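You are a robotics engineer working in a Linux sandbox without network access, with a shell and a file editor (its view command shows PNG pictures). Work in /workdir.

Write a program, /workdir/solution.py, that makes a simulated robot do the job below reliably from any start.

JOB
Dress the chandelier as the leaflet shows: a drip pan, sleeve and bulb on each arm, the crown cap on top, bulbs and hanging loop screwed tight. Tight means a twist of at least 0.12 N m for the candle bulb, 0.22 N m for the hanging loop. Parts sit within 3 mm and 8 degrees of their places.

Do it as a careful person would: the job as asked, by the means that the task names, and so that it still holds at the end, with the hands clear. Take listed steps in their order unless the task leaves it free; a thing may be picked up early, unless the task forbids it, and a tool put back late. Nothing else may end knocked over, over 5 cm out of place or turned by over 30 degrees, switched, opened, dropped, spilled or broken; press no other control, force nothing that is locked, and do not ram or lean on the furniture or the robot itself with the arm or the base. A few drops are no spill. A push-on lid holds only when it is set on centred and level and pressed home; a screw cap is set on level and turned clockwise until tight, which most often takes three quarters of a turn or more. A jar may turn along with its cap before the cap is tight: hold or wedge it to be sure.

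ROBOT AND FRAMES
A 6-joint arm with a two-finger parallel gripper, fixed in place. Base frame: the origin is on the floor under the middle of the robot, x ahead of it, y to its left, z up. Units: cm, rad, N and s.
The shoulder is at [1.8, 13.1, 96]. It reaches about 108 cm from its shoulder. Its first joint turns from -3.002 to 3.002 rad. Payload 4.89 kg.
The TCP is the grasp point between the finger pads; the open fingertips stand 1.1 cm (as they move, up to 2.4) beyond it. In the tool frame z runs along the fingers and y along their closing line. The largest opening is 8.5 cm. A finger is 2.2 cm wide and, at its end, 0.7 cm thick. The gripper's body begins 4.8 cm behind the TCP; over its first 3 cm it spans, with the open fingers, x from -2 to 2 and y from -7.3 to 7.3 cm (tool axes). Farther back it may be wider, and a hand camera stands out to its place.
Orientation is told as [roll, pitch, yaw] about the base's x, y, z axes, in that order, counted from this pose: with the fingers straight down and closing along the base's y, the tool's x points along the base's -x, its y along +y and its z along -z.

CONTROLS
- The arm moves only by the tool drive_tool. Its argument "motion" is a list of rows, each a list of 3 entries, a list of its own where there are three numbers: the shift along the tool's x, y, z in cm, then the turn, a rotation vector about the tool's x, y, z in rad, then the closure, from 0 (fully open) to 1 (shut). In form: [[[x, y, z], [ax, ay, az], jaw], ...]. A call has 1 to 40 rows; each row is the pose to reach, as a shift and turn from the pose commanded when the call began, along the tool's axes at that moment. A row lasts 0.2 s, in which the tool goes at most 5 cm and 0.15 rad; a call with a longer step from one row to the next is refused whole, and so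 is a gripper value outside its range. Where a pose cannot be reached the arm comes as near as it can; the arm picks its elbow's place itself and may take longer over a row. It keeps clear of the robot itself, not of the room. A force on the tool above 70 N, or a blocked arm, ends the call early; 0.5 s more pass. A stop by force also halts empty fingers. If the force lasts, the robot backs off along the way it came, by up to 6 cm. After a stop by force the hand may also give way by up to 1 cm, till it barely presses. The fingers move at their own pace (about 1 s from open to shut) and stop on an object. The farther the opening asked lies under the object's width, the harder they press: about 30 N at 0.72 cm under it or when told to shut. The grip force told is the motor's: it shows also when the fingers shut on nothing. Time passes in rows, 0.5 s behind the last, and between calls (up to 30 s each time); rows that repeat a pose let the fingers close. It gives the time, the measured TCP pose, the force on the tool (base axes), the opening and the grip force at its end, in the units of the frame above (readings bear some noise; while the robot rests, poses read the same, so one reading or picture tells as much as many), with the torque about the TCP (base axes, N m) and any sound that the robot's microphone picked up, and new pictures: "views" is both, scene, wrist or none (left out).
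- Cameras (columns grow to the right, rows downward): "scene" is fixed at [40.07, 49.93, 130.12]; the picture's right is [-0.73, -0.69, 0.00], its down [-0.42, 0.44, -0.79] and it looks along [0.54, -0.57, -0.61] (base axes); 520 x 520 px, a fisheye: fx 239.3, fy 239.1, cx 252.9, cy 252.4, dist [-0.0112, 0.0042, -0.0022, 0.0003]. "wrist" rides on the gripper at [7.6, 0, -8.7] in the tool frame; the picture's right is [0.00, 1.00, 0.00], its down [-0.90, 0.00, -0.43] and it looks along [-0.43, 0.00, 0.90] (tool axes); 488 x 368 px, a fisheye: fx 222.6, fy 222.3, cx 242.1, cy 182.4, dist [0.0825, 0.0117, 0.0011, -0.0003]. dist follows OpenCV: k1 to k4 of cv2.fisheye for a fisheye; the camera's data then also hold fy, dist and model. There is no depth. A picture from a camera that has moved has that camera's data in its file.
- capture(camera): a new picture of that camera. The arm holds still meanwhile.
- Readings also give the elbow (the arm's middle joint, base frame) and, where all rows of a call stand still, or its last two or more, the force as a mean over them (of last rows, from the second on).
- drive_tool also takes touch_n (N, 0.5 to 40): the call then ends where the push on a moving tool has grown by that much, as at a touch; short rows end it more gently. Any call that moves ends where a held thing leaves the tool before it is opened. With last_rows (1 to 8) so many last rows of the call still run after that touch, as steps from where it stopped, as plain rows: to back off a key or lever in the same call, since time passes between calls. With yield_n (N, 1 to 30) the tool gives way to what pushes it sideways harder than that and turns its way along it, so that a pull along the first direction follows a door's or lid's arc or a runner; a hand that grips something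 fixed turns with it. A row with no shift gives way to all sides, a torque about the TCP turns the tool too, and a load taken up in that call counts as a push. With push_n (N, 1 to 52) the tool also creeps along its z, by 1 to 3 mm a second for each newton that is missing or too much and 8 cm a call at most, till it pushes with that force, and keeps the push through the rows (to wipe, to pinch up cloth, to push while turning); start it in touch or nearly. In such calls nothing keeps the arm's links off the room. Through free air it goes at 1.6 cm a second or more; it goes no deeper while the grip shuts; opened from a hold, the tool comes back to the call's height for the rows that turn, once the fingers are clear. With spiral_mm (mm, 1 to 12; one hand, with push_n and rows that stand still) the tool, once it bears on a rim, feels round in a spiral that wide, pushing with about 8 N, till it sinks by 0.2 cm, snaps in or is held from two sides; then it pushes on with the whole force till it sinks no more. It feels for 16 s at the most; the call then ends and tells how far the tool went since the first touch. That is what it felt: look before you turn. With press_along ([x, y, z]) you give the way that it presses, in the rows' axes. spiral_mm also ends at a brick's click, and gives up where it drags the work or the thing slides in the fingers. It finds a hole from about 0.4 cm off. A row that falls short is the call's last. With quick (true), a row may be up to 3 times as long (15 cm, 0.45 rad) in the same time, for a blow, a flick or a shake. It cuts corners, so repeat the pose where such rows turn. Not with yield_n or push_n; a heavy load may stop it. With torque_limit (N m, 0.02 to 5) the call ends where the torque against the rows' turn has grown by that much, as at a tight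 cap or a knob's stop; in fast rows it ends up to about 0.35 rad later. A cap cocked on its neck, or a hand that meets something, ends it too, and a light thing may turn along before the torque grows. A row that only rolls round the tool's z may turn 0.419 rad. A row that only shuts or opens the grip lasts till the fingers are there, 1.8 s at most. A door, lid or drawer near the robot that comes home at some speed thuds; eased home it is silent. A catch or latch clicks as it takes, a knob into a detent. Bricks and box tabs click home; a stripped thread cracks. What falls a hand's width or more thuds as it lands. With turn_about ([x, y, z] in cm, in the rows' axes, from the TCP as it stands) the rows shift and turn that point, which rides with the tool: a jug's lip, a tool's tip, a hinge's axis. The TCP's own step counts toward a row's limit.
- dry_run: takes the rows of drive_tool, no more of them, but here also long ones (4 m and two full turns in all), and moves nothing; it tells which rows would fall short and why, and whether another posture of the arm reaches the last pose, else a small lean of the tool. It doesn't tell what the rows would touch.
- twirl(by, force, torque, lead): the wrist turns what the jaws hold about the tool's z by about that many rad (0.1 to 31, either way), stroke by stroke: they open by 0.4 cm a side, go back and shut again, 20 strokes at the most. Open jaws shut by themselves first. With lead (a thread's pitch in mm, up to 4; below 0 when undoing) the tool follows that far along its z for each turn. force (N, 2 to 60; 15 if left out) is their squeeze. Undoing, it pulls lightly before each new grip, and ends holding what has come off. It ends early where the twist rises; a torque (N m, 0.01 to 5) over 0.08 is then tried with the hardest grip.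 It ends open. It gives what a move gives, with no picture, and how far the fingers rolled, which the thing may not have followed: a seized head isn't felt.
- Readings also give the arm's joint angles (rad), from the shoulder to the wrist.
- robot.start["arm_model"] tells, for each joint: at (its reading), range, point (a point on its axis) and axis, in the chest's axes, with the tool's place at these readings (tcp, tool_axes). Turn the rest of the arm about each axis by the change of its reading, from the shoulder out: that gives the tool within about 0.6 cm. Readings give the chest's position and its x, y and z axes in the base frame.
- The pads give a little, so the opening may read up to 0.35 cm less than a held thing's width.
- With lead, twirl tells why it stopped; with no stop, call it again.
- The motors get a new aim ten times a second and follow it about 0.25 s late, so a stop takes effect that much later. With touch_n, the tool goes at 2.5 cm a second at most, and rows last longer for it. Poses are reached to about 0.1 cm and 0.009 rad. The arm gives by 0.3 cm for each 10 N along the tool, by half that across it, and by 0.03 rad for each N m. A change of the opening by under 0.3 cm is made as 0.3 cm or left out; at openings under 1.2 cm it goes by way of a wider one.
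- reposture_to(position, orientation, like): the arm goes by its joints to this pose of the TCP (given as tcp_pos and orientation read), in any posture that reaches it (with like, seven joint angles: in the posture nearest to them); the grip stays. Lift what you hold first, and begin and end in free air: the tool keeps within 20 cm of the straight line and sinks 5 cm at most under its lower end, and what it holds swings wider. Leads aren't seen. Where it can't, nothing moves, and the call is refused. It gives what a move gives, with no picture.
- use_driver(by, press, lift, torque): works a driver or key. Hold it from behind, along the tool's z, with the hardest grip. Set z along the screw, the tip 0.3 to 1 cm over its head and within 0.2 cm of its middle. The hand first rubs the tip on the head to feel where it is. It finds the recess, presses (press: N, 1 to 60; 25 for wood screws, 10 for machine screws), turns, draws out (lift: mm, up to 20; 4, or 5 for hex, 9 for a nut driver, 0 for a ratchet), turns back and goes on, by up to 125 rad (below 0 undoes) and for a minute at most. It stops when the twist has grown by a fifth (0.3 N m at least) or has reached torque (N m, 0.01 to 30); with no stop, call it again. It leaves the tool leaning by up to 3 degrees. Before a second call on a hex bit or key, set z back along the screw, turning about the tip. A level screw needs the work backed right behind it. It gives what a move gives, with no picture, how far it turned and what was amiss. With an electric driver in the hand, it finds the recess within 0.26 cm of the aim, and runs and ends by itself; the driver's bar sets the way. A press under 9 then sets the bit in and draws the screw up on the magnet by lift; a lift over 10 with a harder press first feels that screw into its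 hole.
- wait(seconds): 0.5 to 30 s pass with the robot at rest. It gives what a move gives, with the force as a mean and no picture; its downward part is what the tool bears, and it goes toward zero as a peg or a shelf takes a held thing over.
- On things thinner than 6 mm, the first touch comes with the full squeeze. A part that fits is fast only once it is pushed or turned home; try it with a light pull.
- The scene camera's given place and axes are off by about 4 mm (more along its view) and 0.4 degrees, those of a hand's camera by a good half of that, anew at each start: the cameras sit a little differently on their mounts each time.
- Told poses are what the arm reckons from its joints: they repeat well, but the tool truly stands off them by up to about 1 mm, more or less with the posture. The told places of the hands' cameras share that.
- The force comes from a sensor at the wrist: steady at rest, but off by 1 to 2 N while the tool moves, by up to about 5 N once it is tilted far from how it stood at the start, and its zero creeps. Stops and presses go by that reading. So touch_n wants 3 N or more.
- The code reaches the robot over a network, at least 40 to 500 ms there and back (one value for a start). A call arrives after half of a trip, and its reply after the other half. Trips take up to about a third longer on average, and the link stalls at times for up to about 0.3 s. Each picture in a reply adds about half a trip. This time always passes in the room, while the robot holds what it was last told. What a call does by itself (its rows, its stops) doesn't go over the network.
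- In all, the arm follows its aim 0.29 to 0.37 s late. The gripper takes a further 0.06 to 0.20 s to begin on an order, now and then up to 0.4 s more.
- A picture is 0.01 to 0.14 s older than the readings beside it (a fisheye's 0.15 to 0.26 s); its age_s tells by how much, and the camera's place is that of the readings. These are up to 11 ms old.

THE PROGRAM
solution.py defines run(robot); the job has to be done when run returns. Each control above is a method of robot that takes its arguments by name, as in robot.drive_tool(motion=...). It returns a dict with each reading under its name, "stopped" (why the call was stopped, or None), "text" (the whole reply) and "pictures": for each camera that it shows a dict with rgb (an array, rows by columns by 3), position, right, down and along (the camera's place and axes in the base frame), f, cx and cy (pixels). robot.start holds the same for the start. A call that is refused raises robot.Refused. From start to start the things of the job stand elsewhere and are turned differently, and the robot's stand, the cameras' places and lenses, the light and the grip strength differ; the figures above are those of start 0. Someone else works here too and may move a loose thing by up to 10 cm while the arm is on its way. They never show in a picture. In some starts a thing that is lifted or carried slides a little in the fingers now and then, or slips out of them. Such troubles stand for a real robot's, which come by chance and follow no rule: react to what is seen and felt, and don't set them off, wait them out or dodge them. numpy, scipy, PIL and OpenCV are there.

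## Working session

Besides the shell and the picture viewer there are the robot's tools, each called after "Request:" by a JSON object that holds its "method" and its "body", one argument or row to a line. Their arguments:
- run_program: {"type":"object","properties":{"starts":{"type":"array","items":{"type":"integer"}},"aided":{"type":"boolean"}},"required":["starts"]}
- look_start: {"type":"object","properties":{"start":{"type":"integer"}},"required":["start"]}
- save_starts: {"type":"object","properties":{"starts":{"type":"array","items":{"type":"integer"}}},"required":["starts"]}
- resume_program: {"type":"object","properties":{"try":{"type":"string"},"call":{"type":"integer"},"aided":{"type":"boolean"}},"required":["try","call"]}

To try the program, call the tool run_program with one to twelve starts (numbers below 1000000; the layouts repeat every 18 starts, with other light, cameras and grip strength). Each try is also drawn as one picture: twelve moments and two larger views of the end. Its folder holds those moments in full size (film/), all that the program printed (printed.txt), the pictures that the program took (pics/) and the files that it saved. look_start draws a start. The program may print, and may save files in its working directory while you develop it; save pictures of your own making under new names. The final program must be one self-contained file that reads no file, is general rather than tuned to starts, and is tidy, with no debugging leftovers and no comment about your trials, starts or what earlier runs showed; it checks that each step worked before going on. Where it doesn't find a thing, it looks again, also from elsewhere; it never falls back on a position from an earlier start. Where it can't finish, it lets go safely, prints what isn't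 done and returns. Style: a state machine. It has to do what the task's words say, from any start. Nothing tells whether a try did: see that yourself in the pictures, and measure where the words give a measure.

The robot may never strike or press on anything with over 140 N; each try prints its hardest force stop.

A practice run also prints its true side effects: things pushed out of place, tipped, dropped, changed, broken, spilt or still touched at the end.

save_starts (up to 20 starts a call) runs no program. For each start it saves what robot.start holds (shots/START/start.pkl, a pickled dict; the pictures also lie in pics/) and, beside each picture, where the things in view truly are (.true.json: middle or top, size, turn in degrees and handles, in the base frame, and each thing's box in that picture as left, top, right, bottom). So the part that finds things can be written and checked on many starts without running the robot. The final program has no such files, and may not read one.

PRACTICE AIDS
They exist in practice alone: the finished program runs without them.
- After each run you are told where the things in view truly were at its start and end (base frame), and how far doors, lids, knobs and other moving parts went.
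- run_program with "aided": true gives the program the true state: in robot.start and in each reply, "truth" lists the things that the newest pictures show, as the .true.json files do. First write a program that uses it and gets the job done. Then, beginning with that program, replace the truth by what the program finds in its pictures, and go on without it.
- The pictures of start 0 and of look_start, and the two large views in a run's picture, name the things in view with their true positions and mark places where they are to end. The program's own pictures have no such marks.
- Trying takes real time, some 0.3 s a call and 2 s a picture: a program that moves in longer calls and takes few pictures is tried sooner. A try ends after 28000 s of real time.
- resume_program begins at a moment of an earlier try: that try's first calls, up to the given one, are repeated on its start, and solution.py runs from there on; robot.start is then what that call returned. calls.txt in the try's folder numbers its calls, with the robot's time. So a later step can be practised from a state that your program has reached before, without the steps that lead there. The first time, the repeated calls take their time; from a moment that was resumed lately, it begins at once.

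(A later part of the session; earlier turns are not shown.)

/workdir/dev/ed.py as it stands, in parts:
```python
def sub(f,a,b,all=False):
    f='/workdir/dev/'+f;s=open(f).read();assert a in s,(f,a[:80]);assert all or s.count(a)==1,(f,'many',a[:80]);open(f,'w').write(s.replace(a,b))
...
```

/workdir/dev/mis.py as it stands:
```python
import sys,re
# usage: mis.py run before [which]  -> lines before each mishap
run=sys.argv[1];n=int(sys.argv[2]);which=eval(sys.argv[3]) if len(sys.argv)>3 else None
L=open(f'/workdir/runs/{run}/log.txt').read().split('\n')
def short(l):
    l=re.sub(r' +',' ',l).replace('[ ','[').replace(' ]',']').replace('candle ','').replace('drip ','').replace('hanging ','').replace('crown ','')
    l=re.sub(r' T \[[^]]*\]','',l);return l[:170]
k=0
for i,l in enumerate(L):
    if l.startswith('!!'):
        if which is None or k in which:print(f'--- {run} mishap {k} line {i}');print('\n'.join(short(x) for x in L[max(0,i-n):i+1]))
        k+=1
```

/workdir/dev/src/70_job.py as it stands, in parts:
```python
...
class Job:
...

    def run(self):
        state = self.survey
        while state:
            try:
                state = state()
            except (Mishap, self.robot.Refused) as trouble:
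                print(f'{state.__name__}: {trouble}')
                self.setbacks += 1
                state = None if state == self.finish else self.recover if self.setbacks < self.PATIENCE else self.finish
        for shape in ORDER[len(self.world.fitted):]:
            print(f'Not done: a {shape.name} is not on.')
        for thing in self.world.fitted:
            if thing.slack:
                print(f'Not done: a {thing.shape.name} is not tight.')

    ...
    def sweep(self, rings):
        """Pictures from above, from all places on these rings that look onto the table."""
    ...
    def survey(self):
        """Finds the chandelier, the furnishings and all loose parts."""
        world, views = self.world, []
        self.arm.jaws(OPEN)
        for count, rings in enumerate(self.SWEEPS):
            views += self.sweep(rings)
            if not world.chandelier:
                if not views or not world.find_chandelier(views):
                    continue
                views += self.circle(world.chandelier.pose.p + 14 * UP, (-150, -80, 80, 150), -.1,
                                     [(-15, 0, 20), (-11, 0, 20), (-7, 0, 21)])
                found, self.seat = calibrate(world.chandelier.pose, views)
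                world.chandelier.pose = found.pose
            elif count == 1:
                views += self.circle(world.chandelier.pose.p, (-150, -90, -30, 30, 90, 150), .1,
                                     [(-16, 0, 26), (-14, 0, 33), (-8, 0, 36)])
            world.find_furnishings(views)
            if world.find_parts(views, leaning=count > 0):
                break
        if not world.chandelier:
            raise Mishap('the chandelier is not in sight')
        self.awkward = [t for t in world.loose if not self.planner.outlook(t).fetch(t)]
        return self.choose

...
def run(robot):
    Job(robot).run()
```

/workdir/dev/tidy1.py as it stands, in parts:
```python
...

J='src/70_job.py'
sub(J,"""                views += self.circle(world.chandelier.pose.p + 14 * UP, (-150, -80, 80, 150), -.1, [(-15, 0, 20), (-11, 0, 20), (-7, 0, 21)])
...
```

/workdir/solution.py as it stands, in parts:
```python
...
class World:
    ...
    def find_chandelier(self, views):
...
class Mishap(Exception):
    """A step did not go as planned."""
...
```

Request:
{"method": "run_program", "body": {
  "starts": [73,74,75,76,80,81,82,83,85,88],
  "aided": true
}}

```text
start 73: the program ran to its end; ended at 2564 s after 712 calls; force stops 0; side effects: none; picture: runs/031_start73/film.png
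truly, at the start (base frame, cm): drip pan middle [89.8, -12.5, 74.8], turned -174.0 degrees; candle sleeve middle [88.2, -4.1, 77.5], turned -40.0 degrees; drip pan middle [63.7, -14.8, 74.8], turned -127.0 degrees; candle sleeve middle [64.4, -0.5, 77.5], turned -115.0 degrees; drip pan middle [78.8, 1.1, 74.8], turned -28.0 degrees; candle sleeve middle [66.3, -22.7, 77.5], turned -162.0 degrees; drip pan middle [39.2, -58.2, 74.8], turned 102.0 degrees; candle sleeve middle [50.2, -18.1, 77.5], turned 10.0 degrees; crown cap middle [58.9, -70.2, 74.7], turned -17.0 degrees; candle bulb middle [52.8, -24.8, 75.7], turned 120.0 degrees; candle bulb middle [66.2, -43.4, 75.7], turned -1.0 degrees; candle bulb middle [43.8, -66.3, 75.7], turned -160.0 degrees; candle bulb middle [23.0, -45.2, 75.7], turned 162.0 degrees; hanging loop middle [49.5, -40.1, 75.0], turned 146.0 degrees
truly, at the end (base frame, cm): drip pan middle [61.2, -18.9, 83.6], turned -175.0 degrees; candle sleeve middle [75.2, -32.8, 86.7], turned 132.0 degrees; drip pan middle [47.1, -32.9, 83.6], turned 46.0 degrees; candle sleeve middle [61.1, -46.8, 86.7], turned 84.0 degrees; drip pan middle [61.2, -46.9, 83.6], turned -29.0 degrees; candle sleeve middle [61.2, -18.9, 86.7], turned 7.0 degrees; drip pan middle [75.1, -32.8, 83.6], turned 106.0 degrees; candle sleeve middle [47.2, -32.9, 86.7], turned -143.0 degrees; crown cap middle [61.1, -32.9, 98.0], turned 151.0 degrees; candle bulb middle [61.2, -46.9, 93.7], turned -107.0 degrees; candle bulb middle [47.2, -32.9, 93.7], turned -81.0 degrees; candle bulb middle [75.2, -32.9, 93.7], turned -95.0 degrees; candle bulb middle [61.2, -18.9, 93.7], turned 125.0 degrees; hanging loop middle [61.2, -32.9, 101.7], turned 47.0 degrees

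start 74: the program ran to its end; ended at 2487 s after 734 calls; force stops 0; side effects: none; picture: runs/031_start74/film.png
truly, at the start (base frame, cm): drip pan middle [79.5, 15.4, 74.8], turned -10.0 degrees; candle sleeve middle [69.4, -5.3, 77.5], turned -115.0 degrees; drip pan middle [71.9, -14.0, 74.8], turned -77.0 degrees; candle sleeve middle [85.1, -19.7, 77.5], turned 162.0 degrees; drip pan middle [95.8, 4.2, 74.8], turned -98.0 degrees; candle sleeve middle [93.3, 12.1, 77.5], turned 30.0 degrees; drip pan middle [23.0, -33.8, 74.8], turned 136.0 degrees; candle sleeve middle [58.3, -7.3, 77.5], turned -37.0 degrees; crown cap middle [36.0, -44.2, 74.7], turned 5.0 degrees; candle bulb middle [57.6, -32.0, 75.7], turned -32.0 degrees; candle bulb middle [75.0, -27.6, 75.7], turned 37.0 degrees; candle bulb middle [28.5, -40.1, 75.7], turned -86.0 degrees; candle bulb middle [66.7, -29.2, 75.7], turned 144.0 degrees; hanging loop middle [52.8, -57.5, 75.0], turned -22.0 degrees; bulb block middle [42.8, -33.6, 75.3], turned -135.0 degrees
truly, at the end (base frame, cm): drip pan middle [61.2, -32.8, 83.6], turned -10.0 degrees; candle sleeve middle [47.2, -18.8, 86.7], turned 57.0 degrees; drip pan middle [61.2, -4.8, 83.6], turned -78.0 degrees; candle sleeve middle [75.1, -18.8, 86.7], turned 7.0 degrees; drip pan middle [47.1, -18.7, 83.6], turned -94.0 degrees; candle sleeve middle [61.2, -4.7, 86.7], turned -163.0 degrees; drip pan middle [75.1, -18.8, 83.6], turned 136.0 degrees; candle sleeve middle [61.2, -32.7, 86.7], turned 133.0 degrees; crown cap middle [61.2, -18.7, 98.0], turned 175.0 degrees; candle bulb middle [61.2, -4.7, 93.7], turned 111.0 degrees; candle bulb middle [47.2, -18.7, 93.7], turned -104.0 degrees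; candle bulb middle [61.2, -32.7, 93.7], turned -102.0 degrees; candle bulb middle [75.2, -18.7, 93.7], turned -105.0 degrees; hanging loop middle [61.2, -18.7, 101.7], turned 46.0 degrees; bulb block middle [42.8, -33.6, 75.3], turned -135.0 degrees

start 75: the program ran to its end; ended at 2558 s after 681 calls; force stops 0; side effects: none; picture: runs/031_start75/film.png
truly, at the start (base frame, cm): drip pan middle [71.4, 65.3, 74.8], turned 129.0 degrees; candle sleeve middle [57.0, 38.5, 75.1], turned 131.0 degrees; drip pan middle [82.0, 53.6, 74.8], turned -129.0 degrees; candle sleeve middle [51.7, 42.0, 77.5], turned 160.0 degrees; drip pan middle [61.0, 58.5, 74.8], turned -149.0 degrees; candle sleeve middle [55.0, 68.0, 77.5], turned 79.0 degrees; drip pan middle [60.9, -16.8, 74.8], turned 18.0 degrees; candle sleeve middle [81.6, 43.5, 78.7], turned 172.0 degrees; crown cap middle [68.8, 16.2, 74.7], turned -115.0 degrees; candle bulb middle [80.2, 23.0, 75.7], turned -53.0 degrees; candle bulb middle [89.4, 21.2, 75.7], turned -177.0 degrees; candle bulb middle [60.9, -6.0, 75.7], turned 50.0 degrees; candle bulb middle [55.3, 10.1, 75.7], turned -26.0 degrees; hanging loop middle [90.7, 6.1, 75.0], turned 157.0 degrees
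truly, at the end (base frame, cm): drip pan middle [81.4, 15.1, 83.6], turned 128.0 degrees; candle sleeve middle [61.6, 15.1, 86.7], turned 102.0 degrees; drip pan middle [61.5, 15.1, 83.6], turned -131.0 degrees; candle sleeve middle [61.5, 34.9, 86.7], turned -32.0 degrees; drip pan middle [61.6, 34.9, 83.6], turned -146.0 degrees; candle sleeve middle [81.3, 35.0, 86.7], turned -83.0 degrees; drip pan middle [81.4, 34.9, 83.6], turned 19.0 degrees; candle sleeve middle [81.4, 15.1, 86.7], turned -18.0 degrees; crown cap middle [71.5, 25.1, 98.0], turned 55.0 degrees; candle bulb middle [61.6, 34.9, 93.7], turned 109.0 degrees; candle bulb middle [61.6, 15.1, 93.7], turned 148.0 degrees; candle bulb middle [81.4, 15.1, 93.7], turned -65.0 degrees; candle bulb middle [81.4, 34.9, 93.7], turned -128.0 degrees; hanging loop middle [71.5, 25.0, 101.7], turned 92.0 degrees

start 76: the program ran to its end; ended at 2519 s after 754 calls; force stops 0; side effects: none; picture: runs/031_start76/film.png
truly, at the start (base frame, cm): drip pan middle [90.7, -14.5, 74.8], turned -131.0 degrees; candle sleeve middle [69.9, -37.8, 77.5], turned -82.0 degrees; drip pan middle [87.0, 5.7, 74.8], turned 175.0 degrees; candle sleeve middle [78.2, -6.1, 77.5], turned 166.0 degrees; drip pan middle [50.5, -25.5, 74.8], turned 61.0 degrees; candle sleeve middle [63.6, -1.9, 77.5], turned -62.0 degrees; drip pan middle [24.9, -60.5, 74.8], turned -14.0 degrees; candle sleeve middle [65.9, -21.1, 77.5], turned 122.0 degrees; crown cap middle [60.2, -61.6, 74.7], turned -130.0 degrees; candle bulb middle [36.5, -27.4, 75.7], turned 73.0 degrees; candle bulb middle [39.7, -58.6, 75.7], turned -112.0 degrees; candle bulb middle [45.5, -18.2, 75.7], turned -121.0 degrees;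 candle bulb middle [42.2, -36.7, 75.7], turned -13.0 degrees; hanging loop middle [54.5, -42.5, 75.0], turned -138.0 degrees
truly, at the end (base frame, cm): drip pan middle [47.1, -32.9, 83.6], turned -135.0 degrees; candle sleeve middle [75.1, -32.9, 86.7], turned 92.0 degrees; drip pan middle [61.1, -18.8, 83.6], turned 173.0 degrees; candle sleeve middle [61.2, -18.9, 86.7], turned -26.0 degrees; drip pan middle [61.1, -46.9, 83.6], turned 60.0 degrees; candle sleeve middle [61.1, -46.9, 86.7], turned 109.0 degrees; drip pan middle [75.2, -33.0, 83.6], turned -15.0 degrees; candle sleeve middle [47.1, -33.0, 86.7], turned -41.0 degrees; crown cap middle [61.2, -32.9, 98.0], turned 42.0 degrees; candle bulb middle [61.2, -18.9, 93.7], turned 124.0 degrees; candle bulb middle [75.2, -32.9, 93.7], turned -106.0 degrees; candle bulb middle [61.2, -46.9, 93.7], turned -102.0 degrees; candle bulb middle [47.2, -32.9, 93.7], turned -82.0 degrees; hanging loop middle [61.2, -32.9, 101.7], turned 72.0 degrees
grip: the drip pan is no longer where it was

start 80: the program ran to its end; ended at 2478 s after 745 calls; force stops 0; side effects: none; picture: runs/031_start80/film.png
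truly, at the start (base frame, cm): drip pan middle [90.7, 4.6, 74.8], turned -19.0 degrees; candle sleeve middle [84.9, -26.0, 77.5], turned -151.0 degrees; drip pan middle [72.5, -23.8, 74.8], turned -31.0 degrees; candle sleeve middle [55.9, -16.3, 77.5], turned 157.0 degrees; drip pan middle [77.0, -0.4, 74.8], turned 59.0 degrees; candle sleeve middle [56.1, -32.5, 77.5], turned 87.0 degrees; drip pan middle [41.5, -22.9, 74.8], turned 5.0 degrees; candle sleeve middle [62.7, 3.2, 77.5], turned -72.0 degrees; crown cap middle [28.9, -56.1, 74.7], turned 117.0 degrees; candle bulb middle [57.9, -38.0, 75.7], turned -18.0 degrees; candle bulb middle [47.8, -31.9, 75.7], turned 53.0 degrees; candle bulb middle [42.4, -54.2, 75.7], turned -113.0 degrees; candle bulb middle [21.6, -46.5, 75.7], turned -168.0 degrees; hanging loop middle [67.5, -31.9, 75.0], turned 153.0 degrees
truly, at the end (base frame, cm): drip pan middle [61.2, -39.9, 83.6], turned -17.0 degrees; candle sleeve middle [61.1, -11.8, 86.7], turned 19.0 degrees; drip pan middle [75.1, -25.8, 83.6], turned 179.0 degrees; candle sleeve middle [47.2, -25.8, 86.7], turned -3.0 degrees; drip pan middle [47.2, -25.7, 83.6], turned 57.0 degrees; candle sleeve middle [75.2, -25.8, 86.7], turned -95.0 degrees; drip pan middle [61.1, -11.8, 83.6], turned 4.0 degrees; candle sleeve middle [61.2, -39.8, 86.7], turned 101.0 degrees; crown cap middle [61.2, -25.8, 98.0], turned -73.0 degrees; candle bulb middle [61.2, -39.8, 93.7], turned -78.0 degrees; candle bulb middle [47.2, -25.8, 93.7], turned -103.0 degrees; candle bulb middle [75.2, -25.8, 93.7], turned -91.0 degrees; candle bulb middle [61.2, -11.8, 93.7], turned 118.0 degrees; hanging loop middle [61.2, -25.8, 101.7], turned 25.0 degrees
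grip: the drip pan is no longer where it was

start 81: the program ran to its end; ended at 2429 s after 703 calls; force stops 0; side effects: none; picture: runs/031_start81/film.png
truly, at the start (base frame, cm): drip pan middle [22.6, 61.4, 74.8], turned 40.0 degrees; candle sleeve middle [21.3, 48.3, 77.5], turned 66.0 degrees; drip pan middle [10.9, 70.1, 74.8], turned 176.0 degrees; candle sleeve middle [15.1, 75.6, 77.5], turned -38.0 degrees; drip pan middle [33.5, 73.0, 74.8], turned -145.0 degrees; candle sleeve middle [42.4, 55.2, 77.5], turned -9.0 degrees; drip pan middle [71.3, 15.5, 74.8], turned 0.0 degrees; candle sleeve middle [36.7, 53.4, 77.5], turned -26.0 degrees; crown cap middle [45.0, 38.0, 74.7], turned -50.0 degrees; candle bulb middle [86.5, 34.7, 75.7], turned 98.0 degrees; candle bulb middle [65.6, 6.9, 75.7], turned -109.0 degrees; candle bulb middle [50.5, 27.2, 75.7], turned 54.0 degrees; candle bulb middle [62.9, 58.0, 75.7], turned -171.0 degrees; hanging loop middle [75.4, 54.1, 75.0], turned 25.0 degrees
truly, at the end (base frame, cm): drip pan middle [54.1, 61.1, 83.6], turned 41.0 degrees; candle sleeve middle [40.0, 47.0, 86.7], turned -96.0 degrees; drip pan middle [40.1, 47.0, 83.6], turned -177.0 degrees; candle sleeve middle [68.1, 47.1, 86.7], turned 139.0 degrees; drip pan middle [68.1, 47.0, 83.6], turned -135.0 degrees; candle sleeve middle [54.1, 61.1, 86.7], turned 162.0 degrees; drip pan middle [54.0, 33.0, 83.6], turned -7.0 degrees; candle sleeve middle [54.1, 32.9, 86.7], turned 143.0 degrees; crown cap middle [54.1, 47.1, 98.0], turned 117.0 degrees; candle bulb middle [54.1, 33.0, 93.7], turned -177.0 degrees; candle bulb middle [54.1, 61.0, 93.7], turned 136.0 degrees; candle bulb middle [68.1, 47.0,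 93.7], turned -91.0 degrees; candle bulb middle [40.1, 47.0, 93.7], turned -104.0 degrees; hanging loop middle [54.1, 47.0, 101.7], turned -120.0 degrees

start 82: the program ran to its end; ended at 2615 s after 740 calls; force stops 0; side effects: none; picture: runs/031_start82/film.png
truly, at the start (base frame, cm): drip pan middle [49.1, -10.0, 74.8], turned 44.0 degrees; candle sleeve middle [71.1, -8.4, 77.5], turned 159.0 degrees; drip pan middle [69.5, 1.0, 74.8], turned 41.0 degrees; candle sleeve middle [52.2, -17.0, 75.1], turned -84.0 degrees; drip pan middle [74.4, -15.7, 74.8], turned -92.0 degrees; candle sleeve middle [63.4, -6.7, 75.1], turned -44.0 degrees; drip pan middle [12.2, -50.6, 74.8], turned -149.0 degrees; candle sleeve middle [59.8, -1.1, 77.5], turned -158.0 degrees; crown cap middle [51.2, -69.0, 74.7], turned -55.0 degrees; candle bulb middle [30.7, -27.0, 75.7], turned -167.0 degrees; candle bulb middle [38.3, -22.0, 75.7], turned -122.0 degrees; candle bulb middle [27.6, -72.0, 75.7], turned 137.0 degrees; candle bulb middle [22.7, -67.3, 75.7], turned -141.0 degrees; hanging loop middle [44.1, -48.9, 75.0], turned -82.0 degrees
truly, at the end (base frame, cm): drip pan middle [50.6, -50.4, 83.6], turned 46.0 degrees; candle sleeve middle [50.6, -22.4, 86.7], turned -20.0 degrees; drip pan middle [36.5, -36.3, 83.6], turned 40.0 degrees; candle sleeve middle [50.6, -50.5, 86.7], turned 10.0 degrees; drip pan middle [50.5, -22.5, 83.6], turned -80.0 degrees; candle sleeve middle [36.5, -36.4, 86.7], turned -2.0 degrees; drip pan middle [64.6, -36.4, 83.6], turned -142.0 degrees; candle sleeve middle [64.6, -36.4, 86.7], turned 15.0 degrees; crown cap middle [50.5, -36.4, 98.0], turned 145.0 degrees; candle bulb middle [50.5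, -50.4, 93.7], turned 171.0 degrees; candle bulb middle [64.6, -36.4, 93.7], turned -115.0 degrees; candle bulb middle [50.6, -22.4, 93.7], turned 94.0 degrees; candle bulb middle [36.6, -36.4, 93.7], turned -163.0 degrees; hanging loop middle [50.6, -36.4, 101.7], turned -76.0 degrees
grip: stopped in row 12: the held thing left the tool; the commanded pose is now the measured one

start 83: the program ran to its end; ended at 2318 s after 684 calls; force stops 0; side effects: none; picture: runs/031_start83/film.png
truly, at the start (base frame, cm): drip pan middle [45.4, -2.2, 74.8], turned 32.0 degrees; candle sleeve middle [43.1, 17.0, 77.5], turned -74.0 degrees; drip pan middle [49.3, 31.5, 74.8], turned 3.0 degrees; candle sleeve middle [60.1, -2.2, 77.5], turned 21.0 degrees; drip pan middle [50.1, 20.9, 74.8], turned 80.0 degrees; candle sleeve middle [52.9, -17.6, 77.5], turned 9.0 degrees; drip pan middle [80.4, -22.0, 74.8], turned 155.0 degrees; candle sleeve middle [66.5, 29.0, 77.5], turned 140.0 degrees; crown cap middle [64.2, -54.7, 74.7], turned 27.0 degrees; candle bulb middle [52.1, -56.7, 75.7], turned -126.0 degrees; candle bulb middle [77.6, -50.2, 75.7], turned 101.0 degrees; candle bulb middle [64.2, -6.0, 75.7], turned 60.0 degrees; candle bulb middle [52.1, -48.9, 75.7], turned -146.0 degrees; hanging loop middle [80.8, -39.1, 75.0], turned 45.0 degrees
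truly, at the end (base frame, cm): drip pan middle [51.6, -25.0, 83.6], turned 87.0 degrees; candle sleeve middle [51.6, -24.8, 86.7], turned 97.0 degrees; drip pan middle [71.4, -24.9, 83.6], turned 37.0 degrees; candle sleeve middle [71.4, -25.0, 86.7], turned -172.0 degrees; drip pan middle [51.7, -5.1, 83.6], turned 99.0 degrees; candle sleeve middle [51.6, -5.0, 86.7], turned 173.0 degrees; drip pan middle [71.5, -5.1, 83.6], turned 154.0 degrees; candle sleeve middle [71.4, -5.1, 86.7], turned -21.0 degrees; crown cap middle [61.5, -15.0, 98.0], turned -164.0 degrees; candle bulb middle [51.6, -5.1, 93.7], turned -104.0 degrees; candle bulb middle [51.6, -24.9, 93.7], turned 60.0 degrees; candle bulb middle [71.4, -24.9, 93.7], turned -16.0 degrees; candle bulb middle [71.4, -5.1, 93.7], turned -88.0 degrees; hanging loop middle [61.5, -15.0, 101.7], turned 88.0 degrees

start 85: the program ran to its end; ended at 2405 s after 702 calls; force stops 0; side effects: none; picture: runs/031_start85/film.png
truly, at the start (base frame, cm): drip pan middle [61.4, 44.5, 74.8], turned 41.0 degrees; candle sleeve middle [64.9, 22.2, 77.5], turned -18.0 degrees; drip pan middle [82.8, 41.3, 74.8], turned 151.0 degrees; candle sleeve middle [81.9, 11.6, 77.5], turned -167.0 degrees; drip pan middle [75.1, 49.9, 74.8], turned 95.0 degrees; candle sleeve middle [58.6, 33.8, 77.5], turned 71.0 degrees; drip pan middle [80.6, -39.5, 74.8], turned 158.0 degrees; candle sleeve middle [66.7, 13.8, 77.5], turned -77.0 degrees; crown cap middle [79.8, -13.8, 74.7], turned 124.0 degrees; candle bulb middle [63.3, -11.4, 75.7], turned 120.0 degrees; candle bulb middle [69.3, -41.1, 75.7], turned -156.0 degrees; candle bulb middle [98.0, -35.8, 75.7], turned 128.0 degrees; candle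 bulb middle [64.7, 0.1, 75.7], turned 157.0 degrees; hanging loop middle [90.6, -5.5, 75.0], turned 50.0 degrees
truly, at the end (base frame, cm): drip pan middle [66.7, -9.9, 83.6], turned 34.0 degrees; candle sleeve middle [66.5, 9.9, 86.7], turned 154.0 degrees; drip pan middle [86.4, -9.8, 83.6], turned -168.0 degrees; candle sleeve middle [66.7, -9.9, 86.7], turned 3.0 degrees; drip pan middle [66.6, 10.0, 83.6], turned 110.0 degrees; candle sleeve middle [86.4, 9.8, 86.7], turned -116.0 degrees; drip pan middle [86.4, 9.9, 83.6], turned -120.0 degrees; candle sleeve middle [86.4, -9.8, 86.7], turned 96.0 degrees; crown cap middle [76.5, 0.1, 98.0], turned -64.0 degrees; candle bulb middle [66.6, -9.9, 93.7], turned -113.0 degrees; candle bulb middle [86.4, -9.9, 93.7], turned -134.0 degrees; candle bulb middle [86.4, 9.9, 93.7], turned 74.0 degrees; candle bulb middle [66.6, 9.9, 93.7], turned 143.0 degrees; hanging loop middle [76.5, 0.0, 101.7], turned 94.0 degrees

start 88: the program ran to its end; ended at 2554 s after 701 calls; force stops 0; side effects: none; picture: runs/031_start88/film.png
truly, at the start (base frame, cm): drip pan middle [80.9, -5.5, 74.8], turned 150.0 degrees; candle sleeve middle [75.8, -26.3, 77.5], turned 107.0 degrees; drip pan middle [93.1, -1.8, 74.8], turned 20.0 degrees; candle sleeve middle [49.8, -30.1, 77.5], turned 59.0 degrees; drip pan middle [64.2, -24.3, 74.8], turned 128.0 degrees; candle sleeve middle [51.2, -22.6, 77.5], turned 104.0 degrees; drip pan middle [52.8, -50.7, 74.8], turned 116.0 degrees; candle sleeve middle [68.4, -29.6, 77.5], turned 77.0 degrees; crown cap middle [41.5, -67.3, 74.7], turned 166.0 degrees; candle bulb middle [30.0, -62.3, 75.7], turned 152.0 degrees; candle bulb middle [65.2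, -47.0, 75.7], turned -74.0 degrees; candle bulb middle [42.4, -38.8, 75.7], turned -75.0 degrees; candle bulb middle [68.5, -58.4, 75.7], turned 39.0 degrees; hanging loop middle [63.9, -66.1, 75.0], turned 95.0 degrees
truly, at the end (base frame, cm): drip pan middle [57.7, -22.4, 83.6], turned 148.0 degrees; candle sleeve middle [43.7, -36.4, 86.7], turned -83.0 degrees; drip pan middle [57.6, -50.4, 83.6], turned 35.0 degrees; candle sleeve middle [57.7, -22.4, 86.7], turned -100.0 degrees; drip pan middle [71.7, -36.4, 83.6], turned 125.0 degrees; candle sleeve middle [57.7, -50.4, 86.7], turned -92.0 degrees; drip pan middle [43.7, -36.4, 83.6], turned 78.0 degrees; candle sleeve middle [71.6, -36.5, 86.7], turned -114.0 degrees; crown cap middle [57.7, -36.5, 98.0], turned -35.0 degrees; candle bulb middle [71.6, -36.4, 93.7], turned -106.0 degrees; candle bulb middle [43.6, -36.4, 93.7], turned -102.0 degrees; candle bulb middle [57.6, -50.4, 93.7], turned -90.0 degrees; candle bulb middle [57.6, -22.4, 93.7], turned 111.0 degrees; hanging loop middle [57.6, -36.4, 101.7], turned 47.0 degrees
grip: the crown cap is no longer where it was
```

```bash
cd /workdir/dev; for s in 76 80 88; do python3 mis.py 031_start$s 5; done; grep -c TIGHT ../runs/03[01]_start*/log.txt | tr '\n' ' '; echo; grep -h TIGHT ../runs/03[01]_start*/log.txt | awk '{print $3}' | sort -n | tr '\n' ' '; grep -h -E "SOUND|LEANT" ../runs/03[01]_start*/log.txt | cut -c1-100 | sort | uniq -c
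```

```text
--- 031_start76 mishap 0 line 164
 near pic39 pan match 0.92 seen 1.00 at [50.52 -25.51 74.8] moved [0.08 0.07 0.] [-0. 0. -0.] T[50.5, -25.5, 74.8] 61.0 0 d=[-0.02 0.01 -0.]
 #138 n39 touch_ [50.52 -25.53 76.26] e [0. -0.02 0.03] [-1 2 -5] F [0. -0.7 0.1] w 6.64 0.1 
 #139 n2 touch_ [50.52 -25.52 76.27] e [0. -0.01 0.04] [-1 2 -5] F [-0.2 -0.5 0.] w 6.64 0.1 
== grip call 139 clock 397.7 pan fitted 3 
 near pic40 pan match 0.00 seen 0.95 at [50.32 -25.29 74.8] moved [-0.19 0.22 0.] [-0. -0. -0.] T[55.0, -17.3, 74.8] 61.0 0 d=[4.68 7.99 -0.]
!! MISHAP grip Mishap('the pan is no longer where it was')
--- 031_start80 mishap 0 line 166
 #136 n39 [90.65 4.87 81.48] e [-0.14 0.09 -0.25] [-4 6 5] F [-0.1 -0.6 -0.1] w 7.2 0.1 
 near pic36 pan match 0.83 seen 1.00 at [90.8 4.73 74.8] moved [0.01 -0.04 0.] [0. -0. 0.] T[90.7, 4.6, 74.8] -19.0 0 d=[-0.1 -0.13 -0.]
 #138 n17 touch_ [90.83 4.72 76.31] e [0.03 -0.01 0.08] [5 -5 -4] F [0.5 0.3 0.5] w 7.2 0.1 
== grip call 138 clock 433.7 pan fitted 3 
 near pic37 pan match 0.07 seen 1.00 at [90.78 4.37 74.8] moved [-0.02 -0.36 0.] [0. 0. -0.] T[95.6, 3.1, 74.8] -19.0 0 d=[4.82 -1.27 -0.]
!! MISHAP grip Mishap('the pan is no longer where it was')
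--- 031_start88 mishap 0 line 645
 #526 n31 [41.61 -67.3 81.86] e [0.08 -0.07 -0.04] [4 -1 5] F [-0.1 -0.3 0.2] w 6.56 0.0 
 near pic81 cap match 0.74 seen 1.00 at [41.65 -67.38 74.75] moved [0.12 -0.14 0.] [0. 0. 0.] T[41.5, -67.3, 74.7] 166.0 0 d=[-0.15 0.08 -0.05]
 #528 n17 touch_ [41.63 -67.36 76.4] e [-0.02 0.02 0.] [-4 4 -1] F [-0.1 -0.3 1.1] w 6.56 0.0 
== grip call 528 clock 1900.5 cap fitted 12 
 near pic82 cap match 0.00 seen 1.00 at [41.58 -67.36 74.75] moved [-0.07 0.02 -0.] [0. 0. -0.] T[36.3, -64.2, 74.7] 161.0 0 d=[-5.28 3.16 -0.05]
!! MISHAP grip Mishap('the cap is no longer where it was')
../runs/030_start72/log.txt:5 ../runs/030_start77/log.txt:5 ../runs/030_start78/log.txt:5 ../runs/030_start79/log.txt:5 ../runs/030_start84/log.txt:5 ../runs/030_start86/log.txt:5 ../runs/030_start87/log.txt:5 ../runs/030_start89/log.txt:5 ../runs/031_start73/log.txt:5 ../runs/031_start74/log.txt:5 ../runs/031_start75/log.txt:5 ../runs/031_start76/log.txt:5 ../runs/031_start80/log.txt:5 ../runs/031_start81/log.txt:5 ../runs/031_start82/log.txt:5 ../runs/031_start83/log.txt:5 ../runs/031_start85/log.txt:5 ../runs/031_start88/log.txt:5 
2.97 2.98 2.98 2.98 2.98 2.98 2.98 2.98 2.98 2.98 2.98 2.98 2.98 2.98 2.98 2.98 2.98 2.98 2.98 2.98 2.98 2.98 2.99 2.99 2.99 2.99 2.99 2.99 2.99 2.99 2.99 2.99 2.99 2.99 2.99 2.99 2.99 2.99 2.99 2.99 2.99 2.99 2.99 2.99 2.99 2.99 2.99 2.99 2.99 2.99 2.99 2.99 2.99 2.99 2.99 2.99 2.99 2.99 2.99 2.99 2.99 2.99 3.00 3.00 3.00 3.00 3.00 3.00 3.01 3.01 3.01 3.02 6.00 6.01 6.01 6.01 6.01 6.01 6.01 6.01 6.01 6.01 6.01 6.01 6.02 6.02 6.03 6.04 6.04 6.05 
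```

View /workdir/runs/031_start88/film.png

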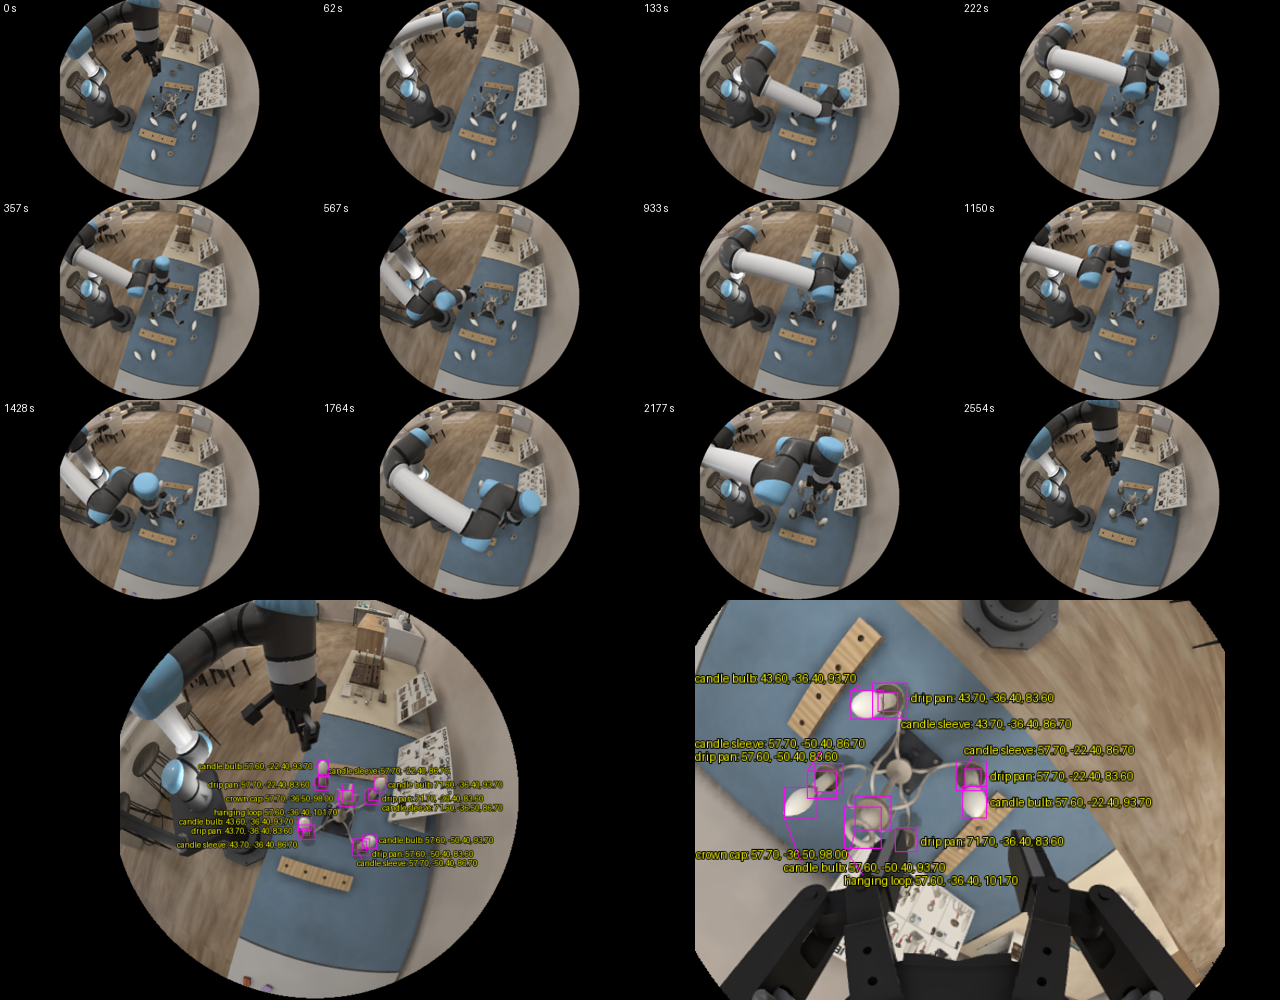

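```bash
cd /workdir/dev; cp -r src src_031; python3 - <<'EOF'
from ed import *
J='src/70_job.py'
sub(J,"""            views += self.sweep(rings)
            if not world.chandelier:
                if not views or not world.find_chandelier(views):
""","""            views += self.sweep(rings)
            if not views:
                raise Mishap('the hand cannot get over the table')
            if not world.chandelier:
                if not world.find_chandelier(views):
""")
sub(J,"""            except (Mishap, self.robot.Refused) as trouble:
""","""            except (Mishap, self.robot.Refused, ValueError, cv2.error) as trouble:
""")
sub(J,"""    def run(self):
        state = self.survey
""",'''    def run(self):
        """Steps through the states. A failed step, a refused call or an unusable picture leads to recovery."""
        state = self.survey
''')
sub(J,"""                state = None if state == self.finish else self.recover if self.setbacks < self.PATIENCE else self.finish
""","""                if state == self.finish:
                    break
                state = self.recover if self.setbacks < self.PATIENCE else self.finish
""")
EOF
./build.sh; python3 lint.py; grep -n -i -E "open\(|pickle|truth|start [0-9]|trial|layout|debug|import " ../solution.py; md5sum ../solution.py; sed -n '/^class Job/,/def look/p' ../solution.py
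```

```text
1749 lines
undefined set()
long []
7:import copy
8:import itertools
9:import math
10:from collections import namedtuple
11:from dataclasses import dataclass, field
13:import cv2
14:import numpy as np
15:from scipy.spatial import cKDTree
16:from scipy.spatial.transform import Rotation
28cca29e37a9cf78b393cb820c4130cb  ../solution.py
class Job:
    """The state machine. Each state is a method that does one step, checks it, and returns the next state."""
    PATIENCE = 24       # fresh starts and mishaps without progress, after which the job is given up
    # Rings of survey views about the arm's first axis: radius, degrees between views, tilt and swivel of the hand.
    SWEEPS = [[(51, 22, -.1, 0), (75, 14, -.05, 0)], [(42, 25, -.1, .9), (62, 17, -.1, -.9), (78, 15, .05, .9)],
              [(48, 21, -.1, -1.5), (68, 15, 0, 1.5)]]

    def __init__(self, robot):
        self.robot, self.arm, self.world = robot, Arm(robot), World()
        self.kinematics = Kinematics(robot.start)
        self.planner = Planner(self.kinematics, self.world)
        self.home = self.arm.pose
        self.seat, self.blue = UPRIGHT, None        # the camera's error on the hand, and the table's colour
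        self.awkward = []                           # parts that cannot go straight onto the chandelier
        self.thing = self.pick = self.delivery = None
        self.venture = None                         # the pose that is to blame if the present step goes wrong
        self.held, self.aside = None, False         # the part's pose in the hand, and whether it goes back to the table
        self.towing = None                          # a part that the held sleeve is to move, and the sleeve's path
        self.arc, self.notch, self.turns = None, 0, 0.
        self.attempts = self.setbacks = 0

    def run(self):
        """Steps through the states. A failed step, a refused call or an unusable picture leads to recovery."""
        state = self.survey
        while state:
            try:
                state = state()
            except (Mishap, self.robot.Refused, ValueError, cv2.error) as trouble:
                print(f'{state.__name__}: {trouble}')
                self.setbacks += 1
                if state == self.finish:
                    break
                state = self.recover if self.setbacks < self.PATIENCE else self.finish
        for shape in ORDER[len(self.world.fitted):]:
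            print(f'Not done: a {shape.name} is not on.')
        for thing in self.world.fitted:
            if thing.slack:
                print(f'Not done: a {thing.shape.name} is not tight.')

    # ---- what the states share

    def look(self):
```

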